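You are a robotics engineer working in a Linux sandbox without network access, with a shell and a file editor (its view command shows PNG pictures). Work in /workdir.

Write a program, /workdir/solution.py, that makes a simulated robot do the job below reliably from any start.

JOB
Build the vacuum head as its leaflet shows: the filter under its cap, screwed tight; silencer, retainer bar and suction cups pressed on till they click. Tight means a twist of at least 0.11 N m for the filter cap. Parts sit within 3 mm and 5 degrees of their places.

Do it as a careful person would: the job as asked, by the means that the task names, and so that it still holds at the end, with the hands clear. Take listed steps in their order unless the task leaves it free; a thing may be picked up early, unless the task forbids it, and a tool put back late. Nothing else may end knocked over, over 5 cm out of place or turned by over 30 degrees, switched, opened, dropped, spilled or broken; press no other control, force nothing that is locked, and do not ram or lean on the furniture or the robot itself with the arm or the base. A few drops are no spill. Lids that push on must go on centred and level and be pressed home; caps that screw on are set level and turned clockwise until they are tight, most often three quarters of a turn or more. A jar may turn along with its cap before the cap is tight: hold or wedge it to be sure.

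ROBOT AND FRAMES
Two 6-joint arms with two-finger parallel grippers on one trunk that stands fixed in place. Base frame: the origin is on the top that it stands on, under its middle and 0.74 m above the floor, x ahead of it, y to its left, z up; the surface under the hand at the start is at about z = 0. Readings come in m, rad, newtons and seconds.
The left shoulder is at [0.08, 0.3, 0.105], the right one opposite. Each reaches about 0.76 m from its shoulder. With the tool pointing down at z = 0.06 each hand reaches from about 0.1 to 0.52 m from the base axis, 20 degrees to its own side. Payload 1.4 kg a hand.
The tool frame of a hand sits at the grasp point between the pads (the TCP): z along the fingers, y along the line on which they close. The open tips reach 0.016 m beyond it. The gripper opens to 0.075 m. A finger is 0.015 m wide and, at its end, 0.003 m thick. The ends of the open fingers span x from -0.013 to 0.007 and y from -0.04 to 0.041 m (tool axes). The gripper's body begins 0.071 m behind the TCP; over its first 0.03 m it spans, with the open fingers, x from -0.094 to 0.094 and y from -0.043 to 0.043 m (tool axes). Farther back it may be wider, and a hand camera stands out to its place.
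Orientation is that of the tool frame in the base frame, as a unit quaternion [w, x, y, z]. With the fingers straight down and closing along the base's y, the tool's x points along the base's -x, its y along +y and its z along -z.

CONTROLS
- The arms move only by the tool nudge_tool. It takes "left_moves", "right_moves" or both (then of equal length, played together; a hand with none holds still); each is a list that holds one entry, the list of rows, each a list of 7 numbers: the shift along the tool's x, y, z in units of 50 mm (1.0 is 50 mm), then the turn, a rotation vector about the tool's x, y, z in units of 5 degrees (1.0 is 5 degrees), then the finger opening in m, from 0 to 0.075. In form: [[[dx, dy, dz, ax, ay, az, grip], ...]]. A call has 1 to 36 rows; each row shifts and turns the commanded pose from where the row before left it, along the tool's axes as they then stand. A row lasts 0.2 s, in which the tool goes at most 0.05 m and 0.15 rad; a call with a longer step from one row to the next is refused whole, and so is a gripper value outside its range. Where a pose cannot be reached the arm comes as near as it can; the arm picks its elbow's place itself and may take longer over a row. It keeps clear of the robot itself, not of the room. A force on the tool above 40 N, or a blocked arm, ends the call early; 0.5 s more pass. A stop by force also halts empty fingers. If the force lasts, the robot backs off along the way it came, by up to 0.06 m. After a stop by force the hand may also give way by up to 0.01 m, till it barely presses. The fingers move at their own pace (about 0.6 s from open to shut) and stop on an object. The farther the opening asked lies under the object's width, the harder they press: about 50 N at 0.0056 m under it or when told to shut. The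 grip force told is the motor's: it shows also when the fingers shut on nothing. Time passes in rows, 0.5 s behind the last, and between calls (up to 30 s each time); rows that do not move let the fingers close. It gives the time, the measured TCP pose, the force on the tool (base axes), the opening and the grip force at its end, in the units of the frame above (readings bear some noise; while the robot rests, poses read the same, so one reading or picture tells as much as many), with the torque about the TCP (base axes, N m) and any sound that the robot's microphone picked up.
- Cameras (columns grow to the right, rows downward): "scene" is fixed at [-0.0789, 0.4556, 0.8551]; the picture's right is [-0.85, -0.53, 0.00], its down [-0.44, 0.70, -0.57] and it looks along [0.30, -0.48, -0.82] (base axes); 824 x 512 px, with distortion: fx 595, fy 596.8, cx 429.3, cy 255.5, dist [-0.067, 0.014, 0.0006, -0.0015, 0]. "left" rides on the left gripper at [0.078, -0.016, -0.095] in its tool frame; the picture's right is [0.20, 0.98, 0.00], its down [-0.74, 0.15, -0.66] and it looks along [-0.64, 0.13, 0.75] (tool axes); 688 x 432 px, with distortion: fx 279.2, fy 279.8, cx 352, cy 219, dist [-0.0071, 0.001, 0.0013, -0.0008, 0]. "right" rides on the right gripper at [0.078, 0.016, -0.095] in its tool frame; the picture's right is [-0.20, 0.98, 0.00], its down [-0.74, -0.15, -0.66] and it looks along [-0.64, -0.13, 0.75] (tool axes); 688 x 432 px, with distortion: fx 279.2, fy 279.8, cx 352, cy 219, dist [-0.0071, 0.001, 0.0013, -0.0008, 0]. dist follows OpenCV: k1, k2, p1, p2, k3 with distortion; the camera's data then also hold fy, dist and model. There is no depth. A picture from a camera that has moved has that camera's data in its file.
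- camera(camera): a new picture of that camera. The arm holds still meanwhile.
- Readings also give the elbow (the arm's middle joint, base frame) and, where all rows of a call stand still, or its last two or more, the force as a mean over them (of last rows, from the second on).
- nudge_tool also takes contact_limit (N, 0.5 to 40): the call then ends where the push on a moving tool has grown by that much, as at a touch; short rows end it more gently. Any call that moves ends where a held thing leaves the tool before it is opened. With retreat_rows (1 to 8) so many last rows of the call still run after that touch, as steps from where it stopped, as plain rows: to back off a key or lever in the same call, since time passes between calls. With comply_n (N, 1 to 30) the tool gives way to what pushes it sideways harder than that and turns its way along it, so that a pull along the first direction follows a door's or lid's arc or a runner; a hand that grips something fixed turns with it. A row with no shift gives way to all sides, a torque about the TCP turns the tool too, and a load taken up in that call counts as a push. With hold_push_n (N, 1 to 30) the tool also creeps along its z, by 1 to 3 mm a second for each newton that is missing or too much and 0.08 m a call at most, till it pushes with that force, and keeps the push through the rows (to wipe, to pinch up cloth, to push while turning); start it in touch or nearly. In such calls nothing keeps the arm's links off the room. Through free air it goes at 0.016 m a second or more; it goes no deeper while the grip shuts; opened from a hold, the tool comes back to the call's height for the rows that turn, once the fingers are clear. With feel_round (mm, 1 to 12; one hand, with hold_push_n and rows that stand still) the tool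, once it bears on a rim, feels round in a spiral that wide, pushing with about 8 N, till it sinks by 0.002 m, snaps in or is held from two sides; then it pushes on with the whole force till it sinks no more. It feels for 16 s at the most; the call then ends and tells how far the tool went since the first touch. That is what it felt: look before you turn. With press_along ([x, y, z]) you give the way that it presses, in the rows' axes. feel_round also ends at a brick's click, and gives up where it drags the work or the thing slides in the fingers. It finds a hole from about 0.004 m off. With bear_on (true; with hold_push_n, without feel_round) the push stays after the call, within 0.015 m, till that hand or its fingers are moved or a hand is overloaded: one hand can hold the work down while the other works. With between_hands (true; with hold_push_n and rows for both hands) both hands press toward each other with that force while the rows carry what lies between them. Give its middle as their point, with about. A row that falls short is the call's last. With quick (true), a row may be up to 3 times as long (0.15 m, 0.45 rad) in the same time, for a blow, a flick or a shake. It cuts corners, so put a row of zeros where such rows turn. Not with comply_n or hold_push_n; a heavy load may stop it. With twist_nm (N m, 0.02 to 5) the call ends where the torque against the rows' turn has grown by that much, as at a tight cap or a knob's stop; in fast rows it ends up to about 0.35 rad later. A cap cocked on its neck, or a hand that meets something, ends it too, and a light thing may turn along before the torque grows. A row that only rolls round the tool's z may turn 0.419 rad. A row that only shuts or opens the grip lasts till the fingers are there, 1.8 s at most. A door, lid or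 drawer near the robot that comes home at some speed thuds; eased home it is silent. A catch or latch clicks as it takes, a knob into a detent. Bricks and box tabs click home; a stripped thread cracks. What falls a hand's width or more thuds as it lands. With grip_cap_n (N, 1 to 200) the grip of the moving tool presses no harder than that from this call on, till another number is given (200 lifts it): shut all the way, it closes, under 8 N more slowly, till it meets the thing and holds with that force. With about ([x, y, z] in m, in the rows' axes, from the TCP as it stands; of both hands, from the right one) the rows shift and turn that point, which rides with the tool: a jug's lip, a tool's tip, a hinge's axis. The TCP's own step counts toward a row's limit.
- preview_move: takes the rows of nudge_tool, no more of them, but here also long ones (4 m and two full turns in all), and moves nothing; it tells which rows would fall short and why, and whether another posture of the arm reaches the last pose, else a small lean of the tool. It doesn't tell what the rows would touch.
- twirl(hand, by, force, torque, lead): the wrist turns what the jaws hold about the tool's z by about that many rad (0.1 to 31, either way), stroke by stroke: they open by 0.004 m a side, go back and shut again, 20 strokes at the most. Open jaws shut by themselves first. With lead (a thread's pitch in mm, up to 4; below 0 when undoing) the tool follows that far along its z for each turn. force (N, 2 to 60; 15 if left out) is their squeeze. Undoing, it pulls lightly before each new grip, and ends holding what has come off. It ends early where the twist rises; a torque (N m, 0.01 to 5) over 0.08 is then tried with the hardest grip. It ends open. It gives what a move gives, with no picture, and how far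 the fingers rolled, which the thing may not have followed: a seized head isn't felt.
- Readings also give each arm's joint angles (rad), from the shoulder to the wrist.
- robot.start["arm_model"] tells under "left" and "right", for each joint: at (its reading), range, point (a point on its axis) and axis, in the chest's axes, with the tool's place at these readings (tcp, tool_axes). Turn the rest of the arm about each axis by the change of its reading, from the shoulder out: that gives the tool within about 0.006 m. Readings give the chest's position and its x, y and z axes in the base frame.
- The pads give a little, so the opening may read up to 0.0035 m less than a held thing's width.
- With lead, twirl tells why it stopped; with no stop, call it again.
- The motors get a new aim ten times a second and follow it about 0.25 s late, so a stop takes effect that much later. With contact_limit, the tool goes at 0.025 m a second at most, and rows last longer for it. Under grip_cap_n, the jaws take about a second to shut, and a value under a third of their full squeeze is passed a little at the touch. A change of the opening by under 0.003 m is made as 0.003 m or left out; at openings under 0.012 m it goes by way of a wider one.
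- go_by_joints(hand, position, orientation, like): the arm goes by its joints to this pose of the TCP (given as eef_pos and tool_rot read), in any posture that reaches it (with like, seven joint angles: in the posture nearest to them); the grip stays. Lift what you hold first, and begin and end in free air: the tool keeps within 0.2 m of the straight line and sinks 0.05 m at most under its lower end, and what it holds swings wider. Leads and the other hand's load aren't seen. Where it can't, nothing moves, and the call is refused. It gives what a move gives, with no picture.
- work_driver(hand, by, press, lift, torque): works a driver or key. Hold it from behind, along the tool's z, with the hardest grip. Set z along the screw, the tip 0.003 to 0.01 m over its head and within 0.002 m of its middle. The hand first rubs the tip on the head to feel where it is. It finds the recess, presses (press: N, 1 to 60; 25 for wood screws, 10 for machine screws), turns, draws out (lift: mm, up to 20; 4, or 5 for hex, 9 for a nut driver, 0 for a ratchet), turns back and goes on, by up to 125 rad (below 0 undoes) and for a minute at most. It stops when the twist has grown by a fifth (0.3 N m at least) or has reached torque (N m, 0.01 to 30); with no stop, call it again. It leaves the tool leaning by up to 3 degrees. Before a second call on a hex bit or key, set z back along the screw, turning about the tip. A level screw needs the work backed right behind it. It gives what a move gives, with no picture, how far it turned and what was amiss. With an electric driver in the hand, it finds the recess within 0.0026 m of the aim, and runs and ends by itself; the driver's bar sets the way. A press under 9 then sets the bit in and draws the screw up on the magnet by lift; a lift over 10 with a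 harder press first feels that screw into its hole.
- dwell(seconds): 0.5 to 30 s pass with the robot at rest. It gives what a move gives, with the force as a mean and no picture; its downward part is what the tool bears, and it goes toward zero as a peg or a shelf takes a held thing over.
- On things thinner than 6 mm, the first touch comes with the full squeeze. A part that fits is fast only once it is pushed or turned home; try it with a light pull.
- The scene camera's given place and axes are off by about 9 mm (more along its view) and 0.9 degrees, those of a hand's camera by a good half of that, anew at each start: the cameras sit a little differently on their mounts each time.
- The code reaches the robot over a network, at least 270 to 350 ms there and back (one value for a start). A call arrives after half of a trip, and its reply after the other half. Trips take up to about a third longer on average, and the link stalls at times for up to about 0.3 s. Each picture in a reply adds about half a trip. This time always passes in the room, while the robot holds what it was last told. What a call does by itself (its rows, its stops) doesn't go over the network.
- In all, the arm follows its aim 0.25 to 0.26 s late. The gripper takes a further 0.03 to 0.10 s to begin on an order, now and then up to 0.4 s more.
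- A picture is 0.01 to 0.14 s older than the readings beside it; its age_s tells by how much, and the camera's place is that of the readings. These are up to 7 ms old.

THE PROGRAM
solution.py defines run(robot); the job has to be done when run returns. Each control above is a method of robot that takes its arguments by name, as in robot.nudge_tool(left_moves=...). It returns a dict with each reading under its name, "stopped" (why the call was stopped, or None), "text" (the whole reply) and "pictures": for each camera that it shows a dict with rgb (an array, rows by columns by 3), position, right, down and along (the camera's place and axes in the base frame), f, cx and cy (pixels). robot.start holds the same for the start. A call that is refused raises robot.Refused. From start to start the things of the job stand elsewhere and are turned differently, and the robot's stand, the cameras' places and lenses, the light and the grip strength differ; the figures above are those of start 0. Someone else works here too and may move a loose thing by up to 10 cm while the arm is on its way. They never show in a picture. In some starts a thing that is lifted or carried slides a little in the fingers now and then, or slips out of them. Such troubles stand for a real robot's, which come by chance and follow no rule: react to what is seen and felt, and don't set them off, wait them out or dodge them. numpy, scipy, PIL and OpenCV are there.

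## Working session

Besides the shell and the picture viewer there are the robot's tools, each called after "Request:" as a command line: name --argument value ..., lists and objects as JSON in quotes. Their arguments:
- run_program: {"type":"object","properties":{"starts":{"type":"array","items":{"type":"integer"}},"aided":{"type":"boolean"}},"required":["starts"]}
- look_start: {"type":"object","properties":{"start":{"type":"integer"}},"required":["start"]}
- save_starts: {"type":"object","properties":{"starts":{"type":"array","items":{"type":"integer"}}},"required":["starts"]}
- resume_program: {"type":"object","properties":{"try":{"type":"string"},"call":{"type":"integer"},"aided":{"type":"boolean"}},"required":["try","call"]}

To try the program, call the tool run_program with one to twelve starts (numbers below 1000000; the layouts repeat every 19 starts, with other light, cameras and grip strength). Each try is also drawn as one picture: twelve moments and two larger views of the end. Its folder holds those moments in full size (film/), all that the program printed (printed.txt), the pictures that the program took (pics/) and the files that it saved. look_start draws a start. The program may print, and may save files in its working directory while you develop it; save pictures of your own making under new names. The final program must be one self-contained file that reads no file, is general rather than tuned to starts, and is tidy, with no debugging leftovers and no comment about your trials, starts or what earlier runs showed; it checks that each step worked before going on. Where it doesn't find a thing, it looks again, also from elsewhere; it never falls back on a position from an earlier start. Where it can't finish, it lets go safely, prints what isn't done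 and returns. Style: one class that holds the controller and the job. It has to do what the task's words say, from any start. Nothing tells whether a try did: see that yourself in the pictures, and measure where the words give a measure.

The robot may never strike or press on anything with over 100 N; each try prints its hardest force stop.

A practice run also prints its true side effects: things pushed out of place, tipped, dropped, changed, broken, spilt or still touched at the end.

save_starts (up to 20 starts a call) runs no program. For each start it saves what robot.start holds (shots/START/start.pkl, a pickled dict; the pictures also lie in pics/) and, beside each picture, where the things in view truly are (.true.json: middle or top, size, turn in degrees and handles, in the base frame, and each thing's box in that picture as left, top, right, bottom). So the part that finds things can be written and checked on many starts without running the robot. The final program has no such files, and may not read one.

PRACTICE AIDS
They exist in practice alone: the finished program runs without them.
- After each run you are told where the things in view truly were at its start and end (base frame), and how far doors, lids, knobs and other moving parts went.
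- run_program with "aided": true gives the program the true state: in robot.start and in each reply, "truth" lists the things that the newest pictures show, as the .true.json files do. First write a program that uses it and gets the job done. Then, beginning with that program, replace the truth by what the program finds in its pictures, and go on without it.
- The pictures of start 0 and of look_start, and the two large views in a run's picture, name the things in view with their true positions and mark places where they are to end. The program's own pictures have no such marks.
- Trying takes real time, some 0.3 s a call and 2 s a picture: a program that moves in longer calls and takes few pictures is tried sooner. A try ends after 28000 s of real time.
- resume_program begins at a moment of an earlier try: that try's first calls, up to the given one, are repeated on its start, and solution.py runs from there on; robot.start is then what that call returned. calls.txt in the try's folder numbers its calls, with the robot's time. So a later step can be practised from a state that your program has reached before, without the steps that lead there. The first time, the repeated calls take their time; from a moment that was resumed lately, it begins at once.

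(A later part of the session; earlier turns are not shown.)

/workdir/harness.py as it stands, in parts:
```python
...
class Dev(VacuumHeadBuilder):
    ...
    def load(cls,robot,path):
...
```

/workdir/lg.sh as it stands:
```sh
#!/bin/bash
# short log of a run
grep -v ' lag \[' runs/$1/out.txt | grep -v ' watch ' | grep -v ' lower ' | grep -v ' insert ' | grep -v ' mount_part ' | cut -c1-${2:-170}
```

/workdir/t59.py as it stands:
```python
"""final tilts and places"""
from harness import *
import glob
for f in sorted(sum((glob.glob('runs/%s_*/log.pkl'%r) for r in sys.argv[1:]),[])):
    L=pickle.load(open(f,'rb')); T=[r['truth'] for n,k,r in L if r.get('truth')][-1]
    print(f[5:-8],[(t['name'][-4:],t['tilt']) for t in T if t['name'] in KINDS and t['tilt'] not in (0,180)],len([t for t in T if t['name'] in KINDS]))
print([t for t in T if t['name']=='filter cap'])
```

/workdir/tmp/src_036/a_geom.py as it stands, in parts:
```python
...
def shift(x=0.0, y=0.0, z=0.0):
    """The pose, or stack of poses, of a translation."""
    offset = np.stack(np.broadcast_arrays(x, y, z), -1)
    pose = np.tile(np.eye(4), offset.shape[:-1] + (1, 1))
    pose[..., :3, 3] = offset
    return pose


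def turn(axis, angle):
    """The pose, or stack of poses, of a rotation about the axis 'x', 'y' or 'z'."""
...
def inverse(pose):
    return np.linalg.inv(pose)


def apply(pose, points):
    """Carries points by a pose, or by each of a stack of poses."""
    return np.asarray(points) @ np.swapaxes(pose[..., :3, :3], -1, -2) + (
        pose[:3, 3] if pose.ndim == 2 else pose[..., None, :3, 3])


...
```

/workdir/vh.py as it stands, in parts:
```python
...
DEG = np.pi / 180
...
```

Request:
run_program --starts '[230,234,236,237,238,239,240,241,244,246]' --aided true

```text
start 230: the program ran to its end; ended at 1736 s after 968 calls; force stops 0; side effects: none; picture: runs/036_start230/film.png
truly, at the start (base frame, m): vacuum head body middle [0.344, 0.024, 0.039], turned 167.0 degrees; cup stem middle [0.26, 0.119, 0.008], turned -3.0 degrees; cup stem middle [0.2, 0.156, 0.027], turned 12.0 degrees; cup stem middle [0.344, 0.363, 0.027], turned 179.0 degrees; air filter middle [0.288, -0.142, 0.025], turned 60.0 degrees; retainer bar middle [0.335, 0.254, 0.02], turned -90.0 degrees; suction cup middle [0.372, -0.209, 0.012], turned -24.0 degrees; suction cup middle [0.226, -0.1, 0.012], turned -180.0 degrees; suction cup middle [0.386, -0.163, 0.012], turned -78.0 degrees; suction cup middle [0.267, -0.272, 0.02], turned 161.0 degrees; filter cap middle [0.27, -0.219, 0.025], turned -151.0 degrees; silencer middle [0.348, -0.269, 0.018], turned -143.0 degrees; stem board middle [0.3, 0.254, 0.013], turned -90.0 degrees; cup board middle [0.282, -0.225, 0.01], turned -85.0 degrees; teal t-shirt middle [0.365, -0.481, 0.011], its own corners (two of the hem, then the upper outer ends) [[0.485, -0.457, 0.013], [0.483, -0.522, 0.009],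 [0.397, -0.551, 0.009], [0.398, -0.408, 0.011]], the middle of its top edge [0.49, -0.478, 0.008], 28% lying open; box leaflet middle [0.621, -0.412, 0.133], turned -90.0 degrees
truly, at the end (base frame, m): vacuum head body middle [0.345, 0.025, 0.039], turned 167.0 degrees; cup stem middle [0.392, 0.046, 0.076], turned 16.0 degrees; cup stem middle [0.365, 0.052, 0.076], turned -144.0 degrees; retainer bar middle [0.352, 0.055, 0.075], turned -13.0 degrees; suction cup middle [0.338, 0.058, 0.107], turned -25.0 degrees; suction cup middle [0.392, 0.046, 0.107], turned 152.0 degrees; suction cup middle [0.311, 0.065, 0.107], turned -178.0 degrees; suction cup middle [0.365, 0.052, 0.107], turned 74.0 degrees; filter cap middle [0.373, -0.014, 0.086], turned 165.0 degrees; silencer middle [0.299, 0.004, 0.077], turned -133.0 degrees; yellow t-shirt middle [0.315, 0.519, 0.011], its own corners (two of the hem, then the upper outer ends) [[0.435, 0.543, 0.013], [0.433, 0.478, 0.009], [0.347, 0.449, 0.009], [0.348, 0.592, 0.011]], the middle of its top edge [0.44, 0.522, 0.008], 27% lying open; teal t-shirt middle [0.365, -0.481, 0.011], its own corners (two of the hem, then the upper outer ends) [[0.485, -0.457, 0.013], [0.483, -0.522, 0.009], [0.397, -0.551, 0.009], [0.398, -0.408, 0.011]], the middle of its top edge [0.49, -0.478, 0.008], 28% lying open; stem board middle [0.3, 0.254, 0.013], turned -90.0 degrees; cup board middle [0.282, -0.225, 0.01], turned -85.0 degrees; backup pack leaflet middle [0.621, 0.452, 0.133], turned -90.0 degrees; box leaflet middle [0.621, -0.412, 0.133], turned -90.0 degrees
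silencer: it has not clicked home
suction cup: it has slid in the fingers
suction cup: it has slid in the fingers
The vacuum head is built.

start 234: the program ran to its end; ended at 1278 s after 698 calls; force stops 0; side effects: none; picture: runs/036_start234/film.png
truly, at the start (base frame, m): vacuum head body middle [0.266, 0.051, 0.039], turned -16.0 degrees; cup stem middle [0.326, 0.379, 0.027], turned 101.0 degrees; cup stem middle [0.283, 0.297, 0.035], turned 16.0 degrees; cup stem middle [0.371, 0.257, 0.027], turned 165.0 degrees; air filter middle [0.346, -0.159, 0.025], turned 90.0 degrees; retainer bar middle [0.325, 0.26, 0.02], turned -90.0 degrees; suction cup middle [0.287, -0.155, 0.02], turned -168.0 degrees; suction cup middle [0.231, -0.127, 0.02], turned -105.0 degrees; suction cup middle [0.359, -0.329, 0.012], turned -4.0 degrees; suction cup middle [0.38, -0.205, 0.012], turned 59.0 degrees; filter cap middle [0.26, -0.259, 0.024], turned 90.0 degrees; silencer middle [0.322, -0.081, 0.01], turned -38.0 degrees; stem board middle [0.29, 0.26, 0.013], turned -90.0 degrees; cup board middle [0.29, -0.22, 0.01], turned -90.0 degrees; teal t-shirt middle [0.365, -0.481, 0.011], its own corners (two of the hem, then the upper outer ends) [[0.485, -0.457, 0.013], [0.483, -0.522, 0.009], [0.397, -0.551, 0.009], [0.398, -0.408, 0.011]], the middle of its top edge [0.49, -0.478, 0.008], 28% lying open; box leaflet middle [0.621, -0.412, 0.133], turned -90.0 degrees
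truly, at the end (base frame, m): vacuum head body middle [0.266, 0.051, 0.039], turned -16.0 degrees; cup stem middle [0.271, 0.018, 0.076], turned -8.0 degrees; cup stem middle [0.298, 0.009, 0.076], turned 29.0 degrees; cup stem middle [0.243, 0.026, 0.076], turned -1.0 degrees; retainer bar middle [0.257, 0.021, 0.075], turned -16.0 degrees; suction cup middle [0.243, 0.026, 0.107], turned 176.0 degrees; suction cup middle [0.217, 0.033, 0.107], turned -122.0 degrees; suction cup middle [0.298, 0.009, 0.107], turned 78.0 degrees; suction cup middle [0.271, 0.018, 0.107], turned 31.0 degrees; filter cap middle [0.239, 0.091, 0.086], turned -179.0 degrees; silencer middle [0.313, 0.07, 0.077], turned -120.0 degrees; yellow t-shirt middle [0.315, 0.519, 0.011], its own corners (two of the hem, then the upper outer ends) [[0.435, 0.543, 0.013], [0.433, 0.478, 0.009], [0.347, 0.449, 0.009], [0.348, 0.592, 0.011]], the middle of its top edge [0.44, 0.522, 0.008], 27% lying open; teal t-shirt middle [0.365, -0.481, 0.011], its own corners (two of the hem, then the upper outer ends) [[0.485, -0.457, 0.013], [0.483, -0.522, 0.009], [0.397, -0.551, 0.009], [0.398, -0.408, 0.011]], the middle of its top edge [0.49, -0.478, 0.008], 28% lying open; stem board middle [0.29, 0.26, 0.013], turned -90.0 degrees; cup board middle [0.29, -0.22, 0.01], turned -90.0 degrees; box leaflet middle [0.621, -0.412, 0.133], turned -90.0 degrees
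The vacuum head is built.

start 236: the program ran to its end; ended at 1252 s after 672 calls; force stops 0; side effects: none; picture: runs/036_start236/film.png
truly, at the start (base frame, m): vacuum head body middle [0.373, 0.018, 0.039], turned -71.0 degrees; cup stem middle [0.382, 0.366, 0.027], turned 13.0 degrees; cup stem middle [0.347, 0.169, 0.027], turned 148.0 degrees; cup stem middle [0.368, 0.214, 0.027], turned -77.0 degrees; cup stem middle [0.283, 0.183, 0.035], turned -12.0 degrees; air filter middle [0.283, -0.087, 0.009], turned 180.0 degrees; retainer bar middle [0.336, 0.264, 0.02], turned -110.0 degrees; suction cup middle [0.263, -0.28, 0.02], turned 17.0 degrees; suction cup middle [0.335, -0.337, 0.012], turned -3.0 degrees; suction cup middle [0.262, -0.244, 0.02], turned 90.0 degrees; suction cup middle [0.286, -0.337, 0.012], turned -179.0 degrees; filter cap middle [0.391, -0.232, 0.021], turned -14.0 degrees; silencer middle [0.386, -0.201, 0.01], turned 124.0 degrees; stem board middle [0.303, 0.276, 0.013], turned -110.0 degrees; cup board middle [0.29, -0.22, 0.01], turned -90.0 degrees; teal t-shirt middle [0.365, -0.481, 0.011], its own corners (two of the hem, then the upper outer ends) [[0.485, -0.457, 0.013], [0.483, -0.522, 0.009], [0.397, -0.551, 0.009], [0.398, -0.408, 0.011]], the middle of its top edge [0.49, -0.478, 0.008], 28% lying open
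truly, at the end (base frame, m): vacuum head body middle [0.373, 0.018, 0.039], turned -71.0 degrees; cup stem middle [0.348, -0.005, 0.076], turned -60.0 degrees; cup stem middle [0.357, -0.032, 0.076], turned 45.0 degrees; cup stem middle [0.339, 0.021, 0.076], turned -149.0 degrees; cup stem middle [0.33, 0.048, 0.076], turned -174.0 degrees; retainer bar middle [0.343, 0.008, 0.075], turned -71.0 degrees; suction cup middle [0.357, -0.032, 0.107], turned 20.0 degrees; suction cup middle [0.339, 0.021, 0.107], turned -149.0 degrees; suction cup middle [0.33, 0.048, 0.107], turned 78.0 degrees; suction cup middle [0.348, -0.005, 0.107], turned -146.0 degrees; filter cap middle [0.391, 0.062, 0.086], turned -114.0 degrees; silencer middle [0.415, -0.01, 0.077], turned 172.0 degrees; yellow t-shirt middle [0.315, 0.519, 0.011], its own corners (two of the hem, then the upper outer ends) [[0.435, 0.543, 0.013], [0.433, 0.478, 0.009], [0.347, 0.449, 0.009], [0.348, 0.592, 0.011]], the middle of its top edge [0.44, 0.522, 0.008], 27% lying open; teal t-shirt middle [0.365, -0.481, 0.011], its own corners (two of the hem, then the upper outer ends) [[0.485, -0.457, 0.013], [0.483, -0.522, 0.009], [0.397, -0.551, 0.009], [0.398, -0.408, 0.011]], the middle of its top edge [0.49, -0.478, 0.008], 28% lying open; stem board middle [0.303, 0.276, 0.013], turned -110.0 degrees; cup board middle [0.29, -0.22, 0.01], turned -90.0 degrees
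The vacuum head is built.

start 237: the program ran to its end; ended at 1455 s after 780 calls; force stops 0; side effects: none; picture: runs/036_start237/film.png
truly, at the start (base frame, m): vacuum head body middle [0.353, 0.009, 0.039], turned 172.0 degrees; cup stem middle [0.354, 0.282, 0.027], turned -141.0 degrees; cup stem middle [0.303, 0.376, 0.027], turned -2.0 degrees; cup stem middle [0.357, 0.236, 0.027], turned -68.0 degrees; cup stem middle [0.335, 0.353, 0.035], turned 25.0 degrees; air filter middle [0.371, -0.107, 0.017], turned 161.0 degrees; retainer bar middle [0.314, 0.254, 0.02], turned -88.0 degrees; suction cup middle [0.293, -0.192, 0.02], turned 113.0 degrees; suction cup middle [0.31, -0.094, 0.01], turned -111.0 degrees; suction cup middle [0.259, -0.341, 0.012], turned 77.0 degrees; suction cup middle [0.403, -0.151, 0.012], turned 119.0 degrees; filter cap middle [0.387, -0.25, 0.016], turned -80.0 degrees; silencer middle [0.339, -0.336, 0.01], turned -95.0 degrees; stem board middle [0.279, 0.252, 0.013], turned -88.0 degrees; cup board middle [0.29, -0.22, 0.01], turned -90.0 degrees; teal t-shirt middle [0.365, -0.481, 0.011], its own corners (two of the hem, then the upper outer ends) [[0.485, -0.457, 0.013], [0.483, -0.522, 0.009], [0.397, -0.551, 0.009], [0.398, -0.408, 0.011]], the middle of its top edge [0.49, -0.478, 0.008], 28% lying open
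truly, at the end (base frame, m): vacuum head body middle [0.353, 0.009, 0.039], turned 172.0 degrees; cup stem middle [0.317, 0.046, 0.076], turned -14.0 degrees; retainer bar middle [0.358, 0.04, 0.075], turned -8.0 degrees; suction cup middle [0.372, 0.038, 0.107], turned 127.0 degrees; suction cup middle [0.344, 0.042, 0.107], turned -25.0 degrees; suction cup middle [0.399, 0.034, 0.107], turned 12.0 degrees; suction cup middle [0.317, 0.046, 0.107], turned 113.0 degrees; filter cap middle [0.385, -0.027, 0.086], turned -98.0 degrees; silencer middle [0.309, -0.016, 0.077], turned 55.0 degrees; yellow t-shirt middle [0.315, 0.519, 0.011], its own corners (two of the hem, then the upper outer ends) [[0.435, 0.543, 0.013], [0.433, 0.478, 0.009], [0.347, 0.449, 0.009], [0.348, 0.592, 0.011]], the middle of its top edge [0.44, 0.522, 0.008], 27% lying open; teal t-shirt middle [0.365, -0.481, 0.011], its own corners (two of the hem, then the upper outer ends) [[0.485, -0.457, 0.013], [0.483, -0.522, 0.009], [0.397, -0.551, 0.009], [0.398, -0.408, 0.011]], the middle of its top edge [0.49, -0.478, 0.008], 28% lying open; stem board middle [0.279, 0.252, 0.013], turned -88.0 degrees; cup board middle [0.29, -0.22, 0.01], turned -90.0 degrees; box leaflet middle [0.621, -0.412, 0.133], turned -90.0 degrees; backup pack leaflet middle [0.621, 0.452, 0.133], turned -90.0 degrees
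silencer: it has slid in the fingers
The vacuum head is built.

start 238: the program ran to its end; ended at 1825 s after 959 calls; force stops 0; side effects: none; picture: runs/036_start238/film.png
truly, at the start (base frame, m): vacuum head body middle [0.346, 0.015, 0.039], turned -18.0 degrees; cup stem middle [0.198, 0.167, 0.027], turned -159.0 degrees; cup stem middle [0.327, 0.345, 0.02], turned 56.0 degrees; cup stem middle [0.351, 0.137, 0.008], turned -126.0 degrees; cup stem middle [0.295, 0.397, 0.008], turned -12.0 degrees; air filter middle [0.378, -0.321, 0.017], turned 113.0 degrees; retainer bar middle [0.32, 0.258, 0.02], turned -96.0 degrees; suction cup middle [0.278, -0.144, 0.02], turned -148.0 degrees; suction cup middle [0.266, -0.31, 0.02], turned -117.0 degrees; suction cup middle [0.361, -0.08, 0.012], turned -137.0 degrees; filter cap middle [0.418, -0.245, 0.017], turned -16.0 degrees; silencer middle [0.216, -0.101, 0.01], turned 82.0 degrees; stem board middle [0.285, 0.262, 0.013], turned -96.0 degrees; cup board middle [0.29, -0.22, 0.01], turned -90.0 degrees; teal t-shirt middle [0.365, -0.481, 0.011], its own corners (two of the hem, then the upper outer ends) [[0.485, -0.457, 0.013], [0.483, -0.522, 0.009], [0.397, -0.551, 0.009], [0.398, -0.408, 0.011]], the middle of its top edge [0.49, -0.478, 0.008], 28% lying open; box leaflet middle [0.621, -0.412, 0.133], turned -90.0 degrees
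truly, at the end (base frame, m): vacuum head body middle [0.346, 0.015, 0.039], turned -18.0 degrees; cup stem middle [0.322, -0.01, 0.076], turned 146.0 degrees; cup stem middle [0.375, -0.028, 0.076], turned 87.0 degrees; cup stem middle [0.349, -0.018, 0.076], turned -139.0 degrees; retainer bar middle [0.336, -0.014, 0.075], turned -18.0 degrees; suction cup middle [0.296, -0.001, 0.107], turned 22.0 degrees; suction cup middle [0.375, -0.028, 0.107], turned -86.0 degrees; suction cup middle [0.322, -0.01, 0.107], turned -30.0 degrees; suction cup middle [0.349, -0.018, 0.107], turned -61.0 degrees; filter cap middle [0.321, 0.056, 0.086], turned -3.0 degrees; silencer middle [0.393, 0.032, 0.077], turned -154.0 degrees; yellow t-shirt middle [0.315, 0.519, 0.011], its own corners (two of the hem, then the upper outer ends) [[0.435, 0.543, 0.013], [0.433, 0.478, 0.009], [0.347, 0.449, 0.009], [0.348, 0.592, 0.011]], the middle of its top edge [0.44, 0.522, 0.008], 27% lying open; teal t-shirt middle [0.365, -0.481, 0.011], its own corners (two of the hem, then the upper outer ends) [[0.485, -0.457, 0.013], [0.483, -0.522, 0.009], [0.397, -0.551, 0.009], [0.398, -0.408, 0.011]], the middle of its top edge [0.49, -0.478, 0.008], 28% lying open; stem board middle [0.285, 0.262, 0.013], turned -96.0 degrees; cup board middle [0.29, -0.22, 0.01], turned -90.0 degrees; backup pack leaflet middle [0.621, 0.452, 0.133], turned -90.0 degrees
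stem: it has shifted in the fingers
stem: it has shifted in the fingers
suction cup: it does not show in the fingers
suction cup: it does not show in the fingers
suction cup: it does not show in the fingers
The vacuum head is built.

start 239: the program ran to its end; ended at 1911 s after 1047 calls; force stops 0; side effects: none; picture: runs/036_start239/film.png
truly, at the start (base frame, m): vacuum head body middle [0.369, 0.054, 0.039], turned 14.0 degrees; cup stem middle [0.305, 0.336, 0.026], turned -104.0 degrees; cup stem middle [0.358, 0.206, 0.027], turned 84.0 degrees; cup stem middle [0.261, 0.288, 0.037], turned 85.0 degrees; cup stem middle [0.318, 0.214, 0.035], turned 117.0 degrees; air filter middle [0.255, -0.205, 0.025], turned -26.0 degrees; retainer bar middle [0.327, 0.305, 0.02], turned -97.0 degrees; suction cup middle [0.373, -0.215, 0.012], turned 150.0 degrees; suction cup middle [0.38, -0.079, 0.012], turned 15.0 degrees; suction cup middle [0.442, -0.291, 0.012], turned 82.0 degrees; suction cup middle [0.262, -0.242, 0.02], turned 90.0 degrees; filter cap middle [0.322, -0.17, 0.029], turned 90.0 degrees; silencer middle [0.343, -0.317, 0.01], turned 121.0 degrees; stem board middle [0.291, 0.309, 0.013], turned -95.0 degrees; teal t-shirt middle [0.365, -0.431, 0.011], its own corners (two of the hem, then the upper outer ends) [[0.485, -0.407, 0.013], [0.483, -0.472, 0.009], [0.397, -0.501, 0.009], [0.398, -0.358, 0.011]], the middle of its top edge [0.49, -0.428, 0.008], 28% lying open; cup board middle [0.29, -0.17, 0.01], turned -90.0 degrees
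truly, at the end (base frame, m): vacuum head body middle [0.369, 0.054, 0.039], turned 14.0 degrees; cup stem middle [0.362, 0.021, 0.076], turned 145.0 degrees; retainer bar middle [0.376, 0.024, 0.075], turned 14.0 degrees; suction cup middle [0.417, 0.034, 0.107], turned 71.0 degrees; suction cup middle [0.335, 0.014, 0.107], turned 29.0 degrees; suction cup middle [0.39, 0.027, 0.107], turned 101.0 degrees; suction cup middle [0.362, 0.021, 0.107], turned 75.0 degrees; filter cap middle [0.326, 0.075, 0.086], turned 120.0 degrees; silencer middle [0.4, 0.093, 0.077], turned 56.0 degrees; stem board middle [0.291, 0.309, 0.013], turned -95.0 degrees; teal t-shirt middle [0.365, -0.431, 0.011], its own corners (two of the hem, then the upper outer ends) [[0.485, -0.407, 0.013], [0.483, -0.472, 0.009], [0.397, -0.501, 0.009], [0.398, -0.358, 0.011]], the middle of its top edge [0.49, -0.428, 0.008], 28% lying open; yellow t-shirt middle [0.315, 0.569, 0.011], its own corners (two of the hem, then the upper outer ends) [[0.435, 0.593, 0.013], [0.433, 0.528, 0.009], [0.347, 0.499, 0.009], [0.348, 0.642, 0.011]], the middle of its top edge [0.44, 0.572, 0.008], 27% lying open; cup board middle [0.29, -0.17, 0.01], turned -90.0 degrees; backup pack leaflet middle [0.621, 0.502, 0.133], turned -90.0 degrees; box leaflet middle [0.621, -0.362, 0.133], turned -90.0 degrees
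stem: the fingers did not get hold of it
stem: it has shifted in the fingers
The vacuum head is built.

start 240: the program ran to its end; ended at 1885 s after 1058 calls; force stops 0; side effects: none; picture: runs/036_start240/film.png
truly, at the start (base frame, m): vacuum head body middle [0.232, -0.091, 0.039], turned 0.0 degrees; cup stem middle [0.311, 0.206, 0.026], turned -93.0 degrees; cup stem middle [0.243, 0.176, 0.037], turned 57.0 degrees; cup stem middle [0.171, 0.05, 0.008], turned 139.0 degrees; air filter middle [0.276, -0.297, 0.025], turned 90.0 degrees; retainer bar middle [0.31, 0.161, 0.02], turned -126.0 degrees; suction cup middle [0.203, -0.201, 0.012], turned 67.0 degrees; suction cup middle [0.228, -0.441, 0.012], turned 80.0 degrees; suction cup middle [0.246, -0.222, 0.02], turned 87.0 degrees; suction cup middle [0.208, -0.332, 0.02], turned 111.0 degrees; filter cap middle [0.335, -0.334, 0.016], turned 13.0 degrees; silencer middle [0.345, -0.244, 0.01], turned -13.0 degrees; backup pack leaflet middle [0.571, 0.352, 0.133], turned -90.0 degrees; cup board middle [0.24, -0.32, 0.01], turned -90.0 degrees; stem board middle [0.279, 0.181, 0.013], turned -123.0 degrees; yellow t-shirt middle [0.265, 0.419, 0.011], its own corners (two of the hem, then the upper outer ends) [[0.385, 0.443, 0.013], [0.383, 0.378, 0.009], [0.297, 0.349, 0.009], [0.298, 0.492, 0.011]], the middle of its top edge [0.39, 0.422, 0.008], 27% lying open
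truly, at the end (base frame, m): vacuum head body middle [0.232, -0.091, 0.039], turned 0.0 degrees; cup stem middle [0.218, -0.122, 0.076], turned -54.0 degrees; cup stem middle [0.246, -0.122, 0.076], turned -58.0 degrees; cup stem middle [0.19, -0.122, 0.076], turned 56.0 degrees; cup stem middle [0.274, -0.122, 0.076], turned -150.0 degrees; retainer bar middle [0.232, -0.122, 0.075], turned 1.0 degrees; suction cup middle [0.274, -0.122, 0.107], turned -37.0 degrees; suction cup middle [0.218, -0.122, 0.107], turned 153.0 degrees; suction cup middle [0.19, -0.122, 0.107], turned 116.0 degrees; suction cup middle [0.246, -0.122, 0.107], turned 172.0 degrees; filter cap middle [0.196, -0.06, 0.086], turned 166.0 degrees; silencer middle [0.272, -0.06, 0.077], turned -165.0 degrees; yellow t-shirt middle [0.265, 0.419, 0.011], its own corners (two of the hem, then the upper outer ends) [[0.385, 0.443, 0.013], [0.383, 0.378, 0.009], [0.297, 0.349, 0.009], [0.298, 0.492, 0.011]], the middle of its top edge [0.39, 0.422, 0.008], 27% lying open; cup board middle [0.239, -0.32, 0.01], turned -90.0 degrees; teal t-shirt middle [0.315, -0.581, 0.011], its own corners (two of the hem, then the upper outer ends) [[0.435, -0.557, 0.013], [0.433, -0.622, 0.009], [0.347, -0.651, 0.009], [0.348, -0.508, 0.011]], the middle of its top edge [0.44, -0.578, 0.008], 28% lying open; stem board middle [0.279, 0.181, 0.013], turned -123.0 degrees
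filter cap: it has shifted in the fingers
suction cup: it does not show in the fingers
suction cup: it does not show in the fingers
suction cup: it does not show in the fingers
The vacuum head is built.

start 241: the program ran to its end; ended at 1376 s after 720 calls; force stops 0; side effects: none; picture: runs/036_start241/film.png
truly, at the start (base frame, m): vacuum head body middle [0.205, -0.027, 0.039], turned 86.0 degrees; cup stem middle [0.182, 0.097, 0.027], turned 93.0 degrees; cup stem middle [0.293, 0.259, 0.027], turned -42.0 degrees; cup stem middle [0.27, 0.317, 0.035], turned 29.0 degrees; air filter middle [0.28, -0.291, 0.025], turned 74.0 degrees; retainer bar middle [0.244, 0.223, 0.02], turned -99.0 degrees; suction cup middle [0.206, -0.18, 0.02], turned 126.0 degrees; suction cup middle [0.328, -0.209, 0.012], turned 77.0 degrees; suction cup middle [0.307, -0.151, 0.012], turned 101.0 degrees; suction cup middle [0.239, -0.304, 0.02], turned -160.0 degrees; filter cap middle [0.149, -0.161, 0.017], turned 86.0 degrees; silencer middle [0.309, -0.385, 0.01], turned 30.0 degrees; backup pack leaflet middle [0.571, 0.402, 0.133], turned -90.0 degrees; cup board middle [0.24, -0.27, 0.01], turned -90.0 degrees; box leaflet middle [0.571, -0.462, 0.133], turned -90.0 degrees; stem board middle [0.21, 0.229, 0.013], turned -99.0 degrees
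truly, at the end (base frame, m): vacuum head body middle [0.205, -0.027, 0.039], turned 86.0 degrees; cup stem middle [0.233, -0.071, 0.076], turned 179.0 degrees; cup stem middle [0.239, 0.012, 0.076], turned -70.0 degrees; cup stem middle [0.237, -0.015, 0.076], turned -45.0 degrees; cup stem middle [0.235, -0.044, 0.076], turned -171.0 degrees; retainer bar middle [0.236, -0.03, 0.075], turned -94.0 degrees; suction cup middle [0.239, 0.012, 0.107], turned -119.0 degrees; suction cup middle [0.235, -0.044, 0.107], turned 162.0 degrees; suction cup middle [0.237, -0.015, 0.107], turned 113.0 degrees; suction cup middle [0.233, -0.071, 0.107], turned -149.0 degrees; filter cap middle [0.171, -0.061, 0.086], turned -128.0 degrees; silencer middle [0.177, 0.015, 0.077], turned -120.0 degrees; yellow t-shirt middle [0.265, 0.469, 0.011], its own corners (two of the hem, then the upper outer ends) [[0.385, 0.493, 0.013], [0.383, 0.428, 0.009], [0.297, 0.399, 0.009], [0.298, 0.542, 0.011]], the middle of its top edge [0.39, 0.472, 0.008], 27% lying open; teal t-shirt middle [0.315, -0.531, 0.011], its own corners (two of the hem, then the upper outer ends) [[0.435, -0.507, 0.013], [0.433, -0.572, 0.009], [0.347, -0.601, 0.009], [0.348, -0.458, 0.011]], the middle of its top edge [0.44, -0.528, 0.008], 28% lying open; cup board middle [0.24, -0.27, 0.01], turned -90.0 degrees; stem board middle [0.21, 0.229, 0.013], turned -99.0 degrees
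filter cap: the way is blocked
The vacuum head is built.

start 244: the program ran to its end; ended at 1328 s after 697 calls; force stops 0; side effects: none; picture: runs/036_start244/film.png
truly, at the start (base frame, m): vacuum head body middle [0.369, 0.008, 0.039], turned -143.0 degrees; cup stem middle [0.377, 0.297, 0.027], turned -72.0 degrees; cup stem middle [0.295, 0.358, 0.035], turned -3.0 degrees; cup stem middle [0.372, 0.189, 0.027], turned -149.0 degrees; cup stem middle [0.247, 0.153, 0.027], turned -149.0 degrees; air filter middle [0.379, -0.262, 0.017], turned -11.0 degrees; retainer bar middle [0.325, 0.26, 0.02], turned -90.0 degrees; suction cup middle [0.278, -0.14, 0.02], turned -105.0 degrees; suction cup middle [0.253, -0.34, 0.012], turned 149.0 degrees; suction cup middle [0.359, -0.308, 0.02], turned -123.0 degrees; suction cup middle [0.199, -0.127, 0.012], turned 110.0 degrees; filter cap middle [0.304, -0.211, 0.025], turned 133.0 degrees; silencer middle [0.356, -0.186, 0.018], turned -156.0 degrees; stem board middle [0.29, 0.26, 0.013], turned -90.0 degrees; cup board middle [0.29, -0.22, 0.01], turned -90.0 degrees; teal t-shirt middle [0.365, -0.481, 0.011], its own corners (two of the hem, then the upper outer ends) [[0.485, -0.457, 0.013], [0.483, -0.522, 0.009], [0.397, -0.551, 0.009], [0.398, -0.408, 0.011]], the middle of its top edge [0.49, -0.478, 0.008], 28% lying open
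truly, at the end (base frame, m): vacuum head body middle [0.369, 0.009, 0.039], turned -143.0 degrees; cup stem middle [0.339, 0.025, 0.076], turned 145.0 degrees; cup stem middle [0.384, 0.059, 0.076], turned 6.0 degrees; cup stem middle [0.317, 0.009, 0.076], turned 9.0 degrees; cup stem middle [0.362, 0.042, 0.076], turned -127.0 degrees; retainer bar middle [0.35, 0.033, 0.075], turned 37.0 degrees; suction cup middle [0.362, 0.042, 0.107], turned -82.0 degrees; suction cup middle [0.339, 0.025, 0.107], turned 97.0 degrees; suction cup middle [0.317, 0.009, 0.107], turned -114.0 degrees; suction cup middle [0.384, 0.059, 0.107], turned -78.0 degrees; filter cap middle [0.417, 0.005, 0.086], turned -68.0 degrees; silencer middle [0.356, -0.04, 0.077], turned 169.0 degrees; yellow t-shirt middle [0.315, 0.519, 0.011], its own corners (two of the hem, then the upper outer ends) [[0.435, 0.543, 0.013], [0.433, 0.478, 0.009], [0.347, 0.449, 0.009], [0.348, 0.592, 0.011]], the middle of its top edge [0.44, 0.522, 0.008], 27% lying open; stem board middle [0.29, 0.26, 0.013], turned -90.0 degrees; teal t-shirt middle [0.365, -0.481, 0.011], its own corners (two of the hem, then the upper outer ends) [[0.485, -0.457, 0.013], [0.483, -0.522, 0.009], [0.397, -0.551, 0.009], [0.398, -0.408, 0.011]], the middle of its top edge [0.49, -0.478, 0.008], 28% lying open; cup board middle [0.29, -0.22, 0.01], turned -90.0 degrees
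The vacuum head is built.

start 246: the program ran to its end; ended at 1565 s after 812 calls; force stops 0; side effects: none; picture: runs/036_start246/film.png
truly, at the start (base frame, m): vacuum head body middle [0.172, 0.01, 0.039], turned -173.0 degrees; cup stem middle [0.276, 0.306, 0.027], turned -84.0 degrees; cup stem middle [0.192, 0.164, 0.035], turned -145.0 degrees; cup stem middle [0.143, 0.111, 0.008], turned 177.0 degrees; cup stem middle [0.267, 0.155, 0.027], turned 34.0 degrees; air filter middle [0.202, -0.097, 0.009], turned 0.0 degrees; retainer bar middle [0.225, 0.26, 0.02], turned -90.0 degrees; suction cup middle [0.223, -0.246, 0.02], turned 115.0 degrees; suction cup middle [0.236, -0.335, 0.012], turned -77.0 degrees; suction cup middle [0.122, -0.111, 0.012], turned -139.0 degrees; suction cup middle [0.177, -0.268, 0.02], turned -80.0 degrees; filter cap middle [0.411, -0.195, 0.017], turned -2.0 degrees; silencer middle [0.203, -0.197, 0.018], turned -162.0 degrees; box leaflet middle [0.521, -0.412, 0.133], turned -90.0 degrees; backup pack leaflet middle [0.521, 0.452, 0.133], turned -90.0 degrees; stem board middle [0.19, 0.26, 0.013], turned -90.0 degrees
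truly, at the end (base frame, m): vacuum head body middle [0.172, 0.011, 0.039], turned -173.0 degrees; cup stem middle [0.155, 0.039, 0.076], turned 107.0 degrees; cup stem middle [0.182, 0.043, 0.076], turned 105.0 degrees; cup stem middle [0.127, 0.036, 0.076], turned 172.0 degrees; cup stem middle [0.21, 0.046, 0.076], turned -21.0 degrees; retainer bar middle [0.168, 0.041, 0.075], turned -172.0 degrees; suction cup middle [0.21, 0.046, 0.107], turned 155.0 degrees; suction cup middle [0.127, 0.036, 0.107], turned 15.0 degrees; suction cup middle [0.182, 0.043, 0.107], turned -56.0 degrees; suction cup middle [0.153, 0.039, 0.108], turned -21.0 degrees; filter cap middle [0.212, -0.016, 0.086], turned 6.0 degrees; silencer middle [0.136, -0.025, 0.077], turned -59.0 degrees; teal t-shirt middle [0.265, -0.481, 0.011], its own corners (two of the hem, then the upper outer ends) [[0.385, -0.457, 0.013], [0.383, -0.522, 0.009], [0.297, -0.551, 0.009], [0.298, -0.408, 0.011]], the middle of its top edge [0.39, -0.478, 0.008], 28% lying open; yellow t-shirt middle [0.215, 0.519, 0.011], its own corners (two of the hem, then the upper outer ends) [[0.335, 0.543, 0.013], [0.333, 0.478, 0.009], [0.247, 0.449, 0.009], [0.248, 0.592, 0.011]], the middle of its top edge [0.34, 0.522, 0.008], 27% lying open; stem board middle [0.19, 0.26, 0.013], turned -90.0 degrees; cup board middle [0.19, -0.22, 0.01], turned -90.0 degrees
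stem: the way is blocked
suction cup: it is no longer there
The vacuum head is built.
```

```bash
cd /workdir; python3 t59.py 036 | cut -c1-220; bash lg.sh 036_start246 170 | sed -n '/=== step 10/,$p' | grep -v 'no travel' | head -60; for s in 238 240; do bash lg.sh 036_start$s 170 | grep -B7 -A3 -E '^  SETBACK it does not show in the f' | head -24; done
```

```text
036_start230 [(' cup', 2), (' cup', 3)] 12
036_start234 [(' cup', 1)] 12
036_start236 [] 12
036_start237 [(' cup', 2)] 12
036_start238 [(' cup', 1)] 12
036_start239 [(' cup', 1)] 12
036_start240 [(' cup', 1), (' cup', 1)] 12
036_start241 [] 12
036_start244 [(' cup', 1)] 12
036_start246 [(' cup', 1), (' cup', 9)] 12
[{'name': 'filter cap', 'centre': [0.212, -0.016, 0.086], 'size': [0.034, 0.034, 0.041], 'yaw': 6.0, 'tilt': 0, 'foot_top_z': [0.065, 0.106]}]
=== step 10 suction cup call 629
  #629 t1233 cpu145 pick suction cup left T[ 0  8 20] 0.0208 0.0120
    take left True w 14.6 of 20.8 N 14.4 err [-0.9  0.5 -0.5] tilt 45 h 29 q0.77/71
    lined 2 [True, True] q0.83/75 miss [-0.3  0.3  0.6] at [ 14.3 -31.4 119.6] true [ 14.2 -32.  119. ] tilt 0
      -> 0.0012
    #655 t1289 cpu149 push suction cup
      #664 !! ['heard: snap'] None
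  seat offset 0.0001 [True, True] q ['q0.78/127', 'q0.28/123'] true [ 14.3 -31.  107. ] tilt 3
=== step 11 suction cup call 669
  #669 t1304 cpu152 pick suction cup right T[ 0 -1 24] 0.0208 0.0120
    SETBACK it is no longer there
  SETBACK it is no longer there
  #675 t1320 cpu152 survey
    #747 t1432 cpu153 find_body L22
    map 2 2 cup
  #747 t1432 cpu174 pick suction cup right T[ 0 10  0] 0.0162 0.0120
    take right True w 10.9 of 16.2 N 17.3 err [-0.9  0.5 -0.6] tilt 17 h 22 q0.94/68
  #755 t1469 cpu175 hand_over suction cup suction cup
    held 2 [False, False] d [2.3 1.  1.9] ang 0.2 q0.16/112 at [-178.7   24.7  136.1] true [-177.3   24.8  137. ] tilt 44
    take left True w 19.4 of 20.8 N 14.7 err [-0.5 -1.  -0.3] tilt 47 h 150 q0.74/50
    held 2 [True, True] d [ 3.3  0.1 -0.9] ang 0.7 q0.95/91 at [ 40.2 -33.6 126.1] true [ 40.3 -33.2 126. ] tilt 1
    lined 3 [True, True] q0.96/91 miss [ 0.2 -0.4 -0.7] at [ 41.9 -30.6 118.3] true [ 41.6 -30.3 118. ] tilt 0
      -> -0.0002
    #788 t1533 cpu180 push suction cup
      #795 !! ['heard: snap'] None
  seat offset -0.0003 [True, True] q ['q0.96/119', 'q0.37/126'] true [ 41.6 -30.3 107. ] tilt 0
=== step 8 suction cup call 800
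  seat offset 0.0001 [True, True] q ['q0.97/79', 'q0.97/79'] true [-42.  -30.1 107. ] tilt 0
=== step 9 suction cup call 802
  seat offset -0.0002 [True, True] q ['q0.95/102', 'q0.32/100'] true [-13.8 -30.5 107. ] tilt 1
=== step 10 suction cup call 804
  seat offset 0.0004 [True, True] q ['q0.57/129', 'q0.53/129'] true [ 15.4 -30.1 108. ] tilt 9
=== step 11 suction cup call 806
  seat offset -0.0003 [True, True] q ['q0.95/119', 'q0.35/124'] true [ 41.6 -30.3 107. ] tilt 0
END calls 812 t 1565.0 cpu 181.301021459
      #678 !! ['heard: snap'] None
  seat offset -0.0011 [True, True] q ['q0.89/89', 'q0.89/88'] true [-42.6 -30.7 107. ] tilt 1
=== step 9 suction cup call 683
  #683 t1327 cpu181 pick suction cup right T[-1 -2 24] 0.0208 0.0120
    take right True w 14.9 of 20.8 N 14.1 err [-0.6  0.3  0.1] tilt 14 h 33 q1.00/49
    held 2 [True, True] d [0. 0. 0.] ang 0.0 q0.27/41 at [-13.2 -30.6 127.8] true [-42.6 -30.7 107. ] tilt 1
    SETBACK it does not show in the fingers
  SETBACK it does not show in the fingers
    held 2 [True, True] d [0. 0. 0.] ang 0.0 q0.18/51 at [-13.8 -31.5 126.6] true [-42.6 -30.7 107. ] tilt 1
    SETBACK it does not show in the fingers
  SETBACK it does not show in the fingers
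    held 2 [True, True] d [0. 0. 0.] ang 0.0 q0.19/78 at [-12.7 -31.6 126.1] true [-42.6 -30.7 107. ] tilt 1
    SETBACK it does not show in the fingers
  SETBACK it does not show in the fingers
#718 t1399 cpu190 set_down suction cup
  #725 t1418 cpu191 survey
    #797 t1528 cpu193 find_body L22
      #872 !! ['heard: snap'] None
  seat offset -0.0000 [True, True] q ['q0.91/105', 'q0.33/105'] true [ 14. -31. 107.] tilt 0
=== step 11 suction cup call 877
  #877 t1548 cpu158 pick suction cup right T[-3  3 27] 0.0208 0.0120
    take right True w 14.5 of 20.8 N 14.4 err [ 0.4 -0.3 -0.6] tilt 15 h 27 q1.00/50
    held 2 [True, True] d [0. 0. 0.] ang 0.0 q0.13/100 at [ 42.3 -30.6 127.7] true [ 14. -31. 107.] tilt 0
    SETBACK it does not show in the fingers
  SETBACK it does not show in the fingers
    held 2 [True, True] d [0. 0. 0.] ang 0.0 q0.09/47 at [ 42.6 -32.  126.4] true [ 14. -31. 107.] tilt 0
    SETBACK it does not show in the fingers
  SETBACK it does not show in the fingers
    held 2 [True, True] d [0. 0. 0.] ang 0.0 q0.09/65 at [ 42.4 -30.5 126.9] true [ 14. -31. 107.] tilt 0
    SETBACK it does not show in the fingers
  SETBACK it does not show in the fingers
#912 t1626 cpu165 set_down suction cup
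  #919 t1645 cpu165 survey
    #931 no travel left T[329   6 173]
```

```bash
cd /workdir; cat > t64.py <<'EOF'
"""t64.py RUN lo hi: mounted cups' tilt over calls"""
from harness import *
run=sys.argv[1]; L=pickle.load(open('runs/%s/log.pkl'%run,'rb')); last=None
for c in range(int(sys.argv[2]),min(int(sys.argv[3]),len(L))):
    n,k,r=L[c]; tr=r.get('truth') or []
    b=[t for t in tr if t['name']=='vacuum head body']
    if not b: continue
    B=inverse(shift(*b[0]['centre'][:2])@turn('z',b[0]['yaw']*DEG))
    cups=sorted((tuple((apply(B,t['centre'])*1000).round().astype(int).tolist()),t['tilt']) for t in tr if t['name']=='suction cup' and 0.1<t['centre'][2]<0.125)
    key=[(round(p[0]/28-0.5),p[2],t) for p,t in cups]
    if key!=last:
        h='left' if 'left_moves' in k else 'right'
        print(c+1,n[:5],h if n=='nudge_tool' else '',r.get(h+'_gripper_width','') if n=='nudge_tool' else '',r.get(h+'_ft_force','') if n=='nudge_tool' else '',cups,[l for l in r['text'].splitlines() if 'heard' in l])
    last=key
EOF
python3 t64.py 036_start246 645 815; awk '/#655 t1289/,/seat offset/' runs/036_start246/out.txt | cut -c1-110; grep -n 'CUP = ' -A8 src/e_parts.py; cat t59.py
```

```text
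646 camer    [((-42, -30, 107), 0), ((-14, -31, 107), 1)] []
648 nudge left 0.0198 [-0.7, -0.5, 0.7] [((-42, -30, 107), 0), ((-14, -31, 107), 1), ((14, -31, 118), 0)] []
651 nudge left 0.0198 [-0.3, -0.1, 0.6] [((-42, -30, 107), 0), ((-14, -31, 107), 1), ((14, -32, 120), 0)] []
653 camer    [((-42, -30, 107), 0), ((-14, -31, 107), 1), ((14, -32, 119), 0)] []
654 nudge left 0.0198 [0.1, -0.8, 0.2] [((-42, -30, 107), 0), ((-14, -31, 107), 1), ((14, -32, 117), 0)] []
655 nudge left 0.0198 [-0.3, -0.7, 0.2] [((-42, -30, 107), 0), ((-14, -31, 107), 1), ((14, -32, 114), 0)] []
656 nudge left 0.0198 [-0.7, 0.9, 2.6] [((-42, -30, 107), 0), ((-14, -31, 107), 1), ((13, -30, 114), 1)] []
657 nudge left 0.0196 [-0.8, 0.3, 2.7] [((-42, -30, 107), 0), ((-14, -31, 107), 1), ((13, -30, 113), 1)] []
659 nudge left 0.0196 [1.0, -1.9, 6.3] [((-42, -30, 107), 0), ((-14, -31, 107), 1), ((13, -31, 112), 0)] []
661 nudge left 0.0196 [0.7, -2.4, 8.1] [((-42, -30, 107), 0), ((-14, -31, 107), 1), ((14, -32, 111), 0)] []
663 nudge left 0.0196 [1.3, -2.6, 10.9] [((-42, -30, 107), 0), ((-14, -31, 107), 1), ((14, -32, 110), 0)] []
665 nudge left 0.0196 [1.3, -5.4, 11.8] [((-42, -30, 107), 0), ((-14, -31, 107), 1), ((15, -33, 107), 3)] ['heard: snap']
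772 nudge left 0.0195 [-0.3, 1.7, 6.3] [((-42, -30, 107), 0), ((-14, -31, 107), 1), ((19, -29, 108), 17)] []
773 nudge right 0.075 [-0.1, 0.1, 0.5] [((-42, -30, 107), 0), ((-14, -31, 107), 1), ((15, -30, 108), 11)] []
778 nudge left 0.0195 [0.6, 0.1, -0.6] [((-42, -30, 107), 0), ((-14, -31, 107), 1), ((15, -30, 108), 10), ((40, -31, 119), 1)] []
781 nudge left 0.0195 [-0.6, -0.2, -0.4] [((-42, -30, 107), 0), ((-14, -31, 107), 1), ((15, -30, 108), 10), ((41, -31, 119), 0)] []
784 nudge left 0.0195 [0.1, 0.5, 0.7] [((-42, -30, 107), 0), ((-14, -31, 107), 1), ((15, -30, 108), 10), ((42, -29, 118), 0)] []
787 nudge left 0.0195 [-0.7, -0.6, 0.0] [((-42, -30, 107), 0), ((-14, -31, 107), 1), ((15, -30, 108), 10), ((42, -29, 116), 0)] []
788 nudge left 0.0195 [-0.1, -0.6, 2.8] [((-42, -30, 107), 0), ((-14, -31, 107), 1), ((15, -30, 108), 10), ((42, -30, 113), 0)] []
789 nudge left 0.0195 [0.6, 0.5, 7.1] [((-42, -30, 107), 0), ((-14, -31, 107), 1), ((15, -30, 108), 10), ((42, -30, 112), 0)] []
792 nudge left 0.0194 [1.0, -0.6, 7.7] [((-42, -30, 107), 0), ((-14, -31, 107), 1), ((15, -30, 108), 10), ((42, -30, 111), 0)] []
794 nudge left 0.0194 [0.1, -0.3, 11.4] [((-42, -30, 107), 0), ((-14, -31, 107), 1), ((15, -30, 108), 10), ((42, -30, 110), 0)] []
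796 nudge left 0.0194 [-2.0, -1.8, 8.7] [((-42, -30, 107), 0), ((-14, -31, 107), 1), ((15, -30, 108), 10), ((41, -31, 107), 1)] ['heard: snap']
797 nudge left 0.0194 [-0.2, 0.9, 2.0] [((-42, -30, 107), 0), ((-14, -31, 107), 1), ((15, -30, 108), 9), ((42, -30, 107), 0)] []
    #655 t1289 cpu149 push suction cup
      #656 lag [ 0.6 -1.8  2.4] z 120.5 F [-0.3  1.   2.8] Tz 0.0 w 0.0196
      #658 lag [  4.4 -16.3  12.7] z 119.1 F [ 0.9 -1.9  6.2] Tz -0.02 w 0.0196
      #660 lag [  8.2 -24.1  17. ] z 116.4 F [ 0.6 -2.2  8.4] Tz 0.0 w 0.0196
      #662 lag [ 11.9 -35.6  20.8] z 114.0 F [ 0.7 -2.8 11.2] Tz -0.04 w 0.0196
      #664 !! ['heard: snap'] None
      #664 lag [ 13.5 -45.9  23.3] z 111.1 F [ 1.8 -5.5 11.9] Tz -0.02 w 0.0196
      #665 lag [-0.3 -1.4  4.2] z 114.3 F [-2.2  3.   6.8] Tz 0.0 w 0.0196
  seat offset 0.0001 [True, True] q ['q0.78/127', 'q0.28/123'] true [ 14.3 -31.  107. ] tilt 3
98:CUP = round_kind("suction cup", BLUE, 18, [(0, 8.1), (9.6, 8.1), (11.8, 10.3), (14.4, 8.1), (16.9, 10.3), (19.4, 8.1),
99-                                       (24, 10.6)], [(11, 24, 10.4), (0, 10, 8.1)])
100-BAR = bar_kind()
101-
102-
103-def step(kind, place, height, entry, rest=0.0, caught=0.006, play=0.0007, snaps=False):
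104-    """A part's seat on the body.
105-
106-    The part meets its mate entry above the seat and rests loosely at rest above the seat. It has been caught by
"""final tilts and places"""
from harness import *
import glob
for f in sorted(sum((glob.glob('runs/%s_*/log.pkl'%r) for r in sys.argv[1:]),[])):
    L=pickle.load(open(f,'rb')); T=[r['truth'] for n,k,r in L if r.get('truth')][-1]
    print(f[5:-8],[(t['name'][-4:],t['tilt']) for t in T if t['name'] in KINDS and t['tilt'] not in (0,180)],len([t for t in T if t['name'] in KINDS]))
print([t for t in T if t['name']=='filter cap'])
```

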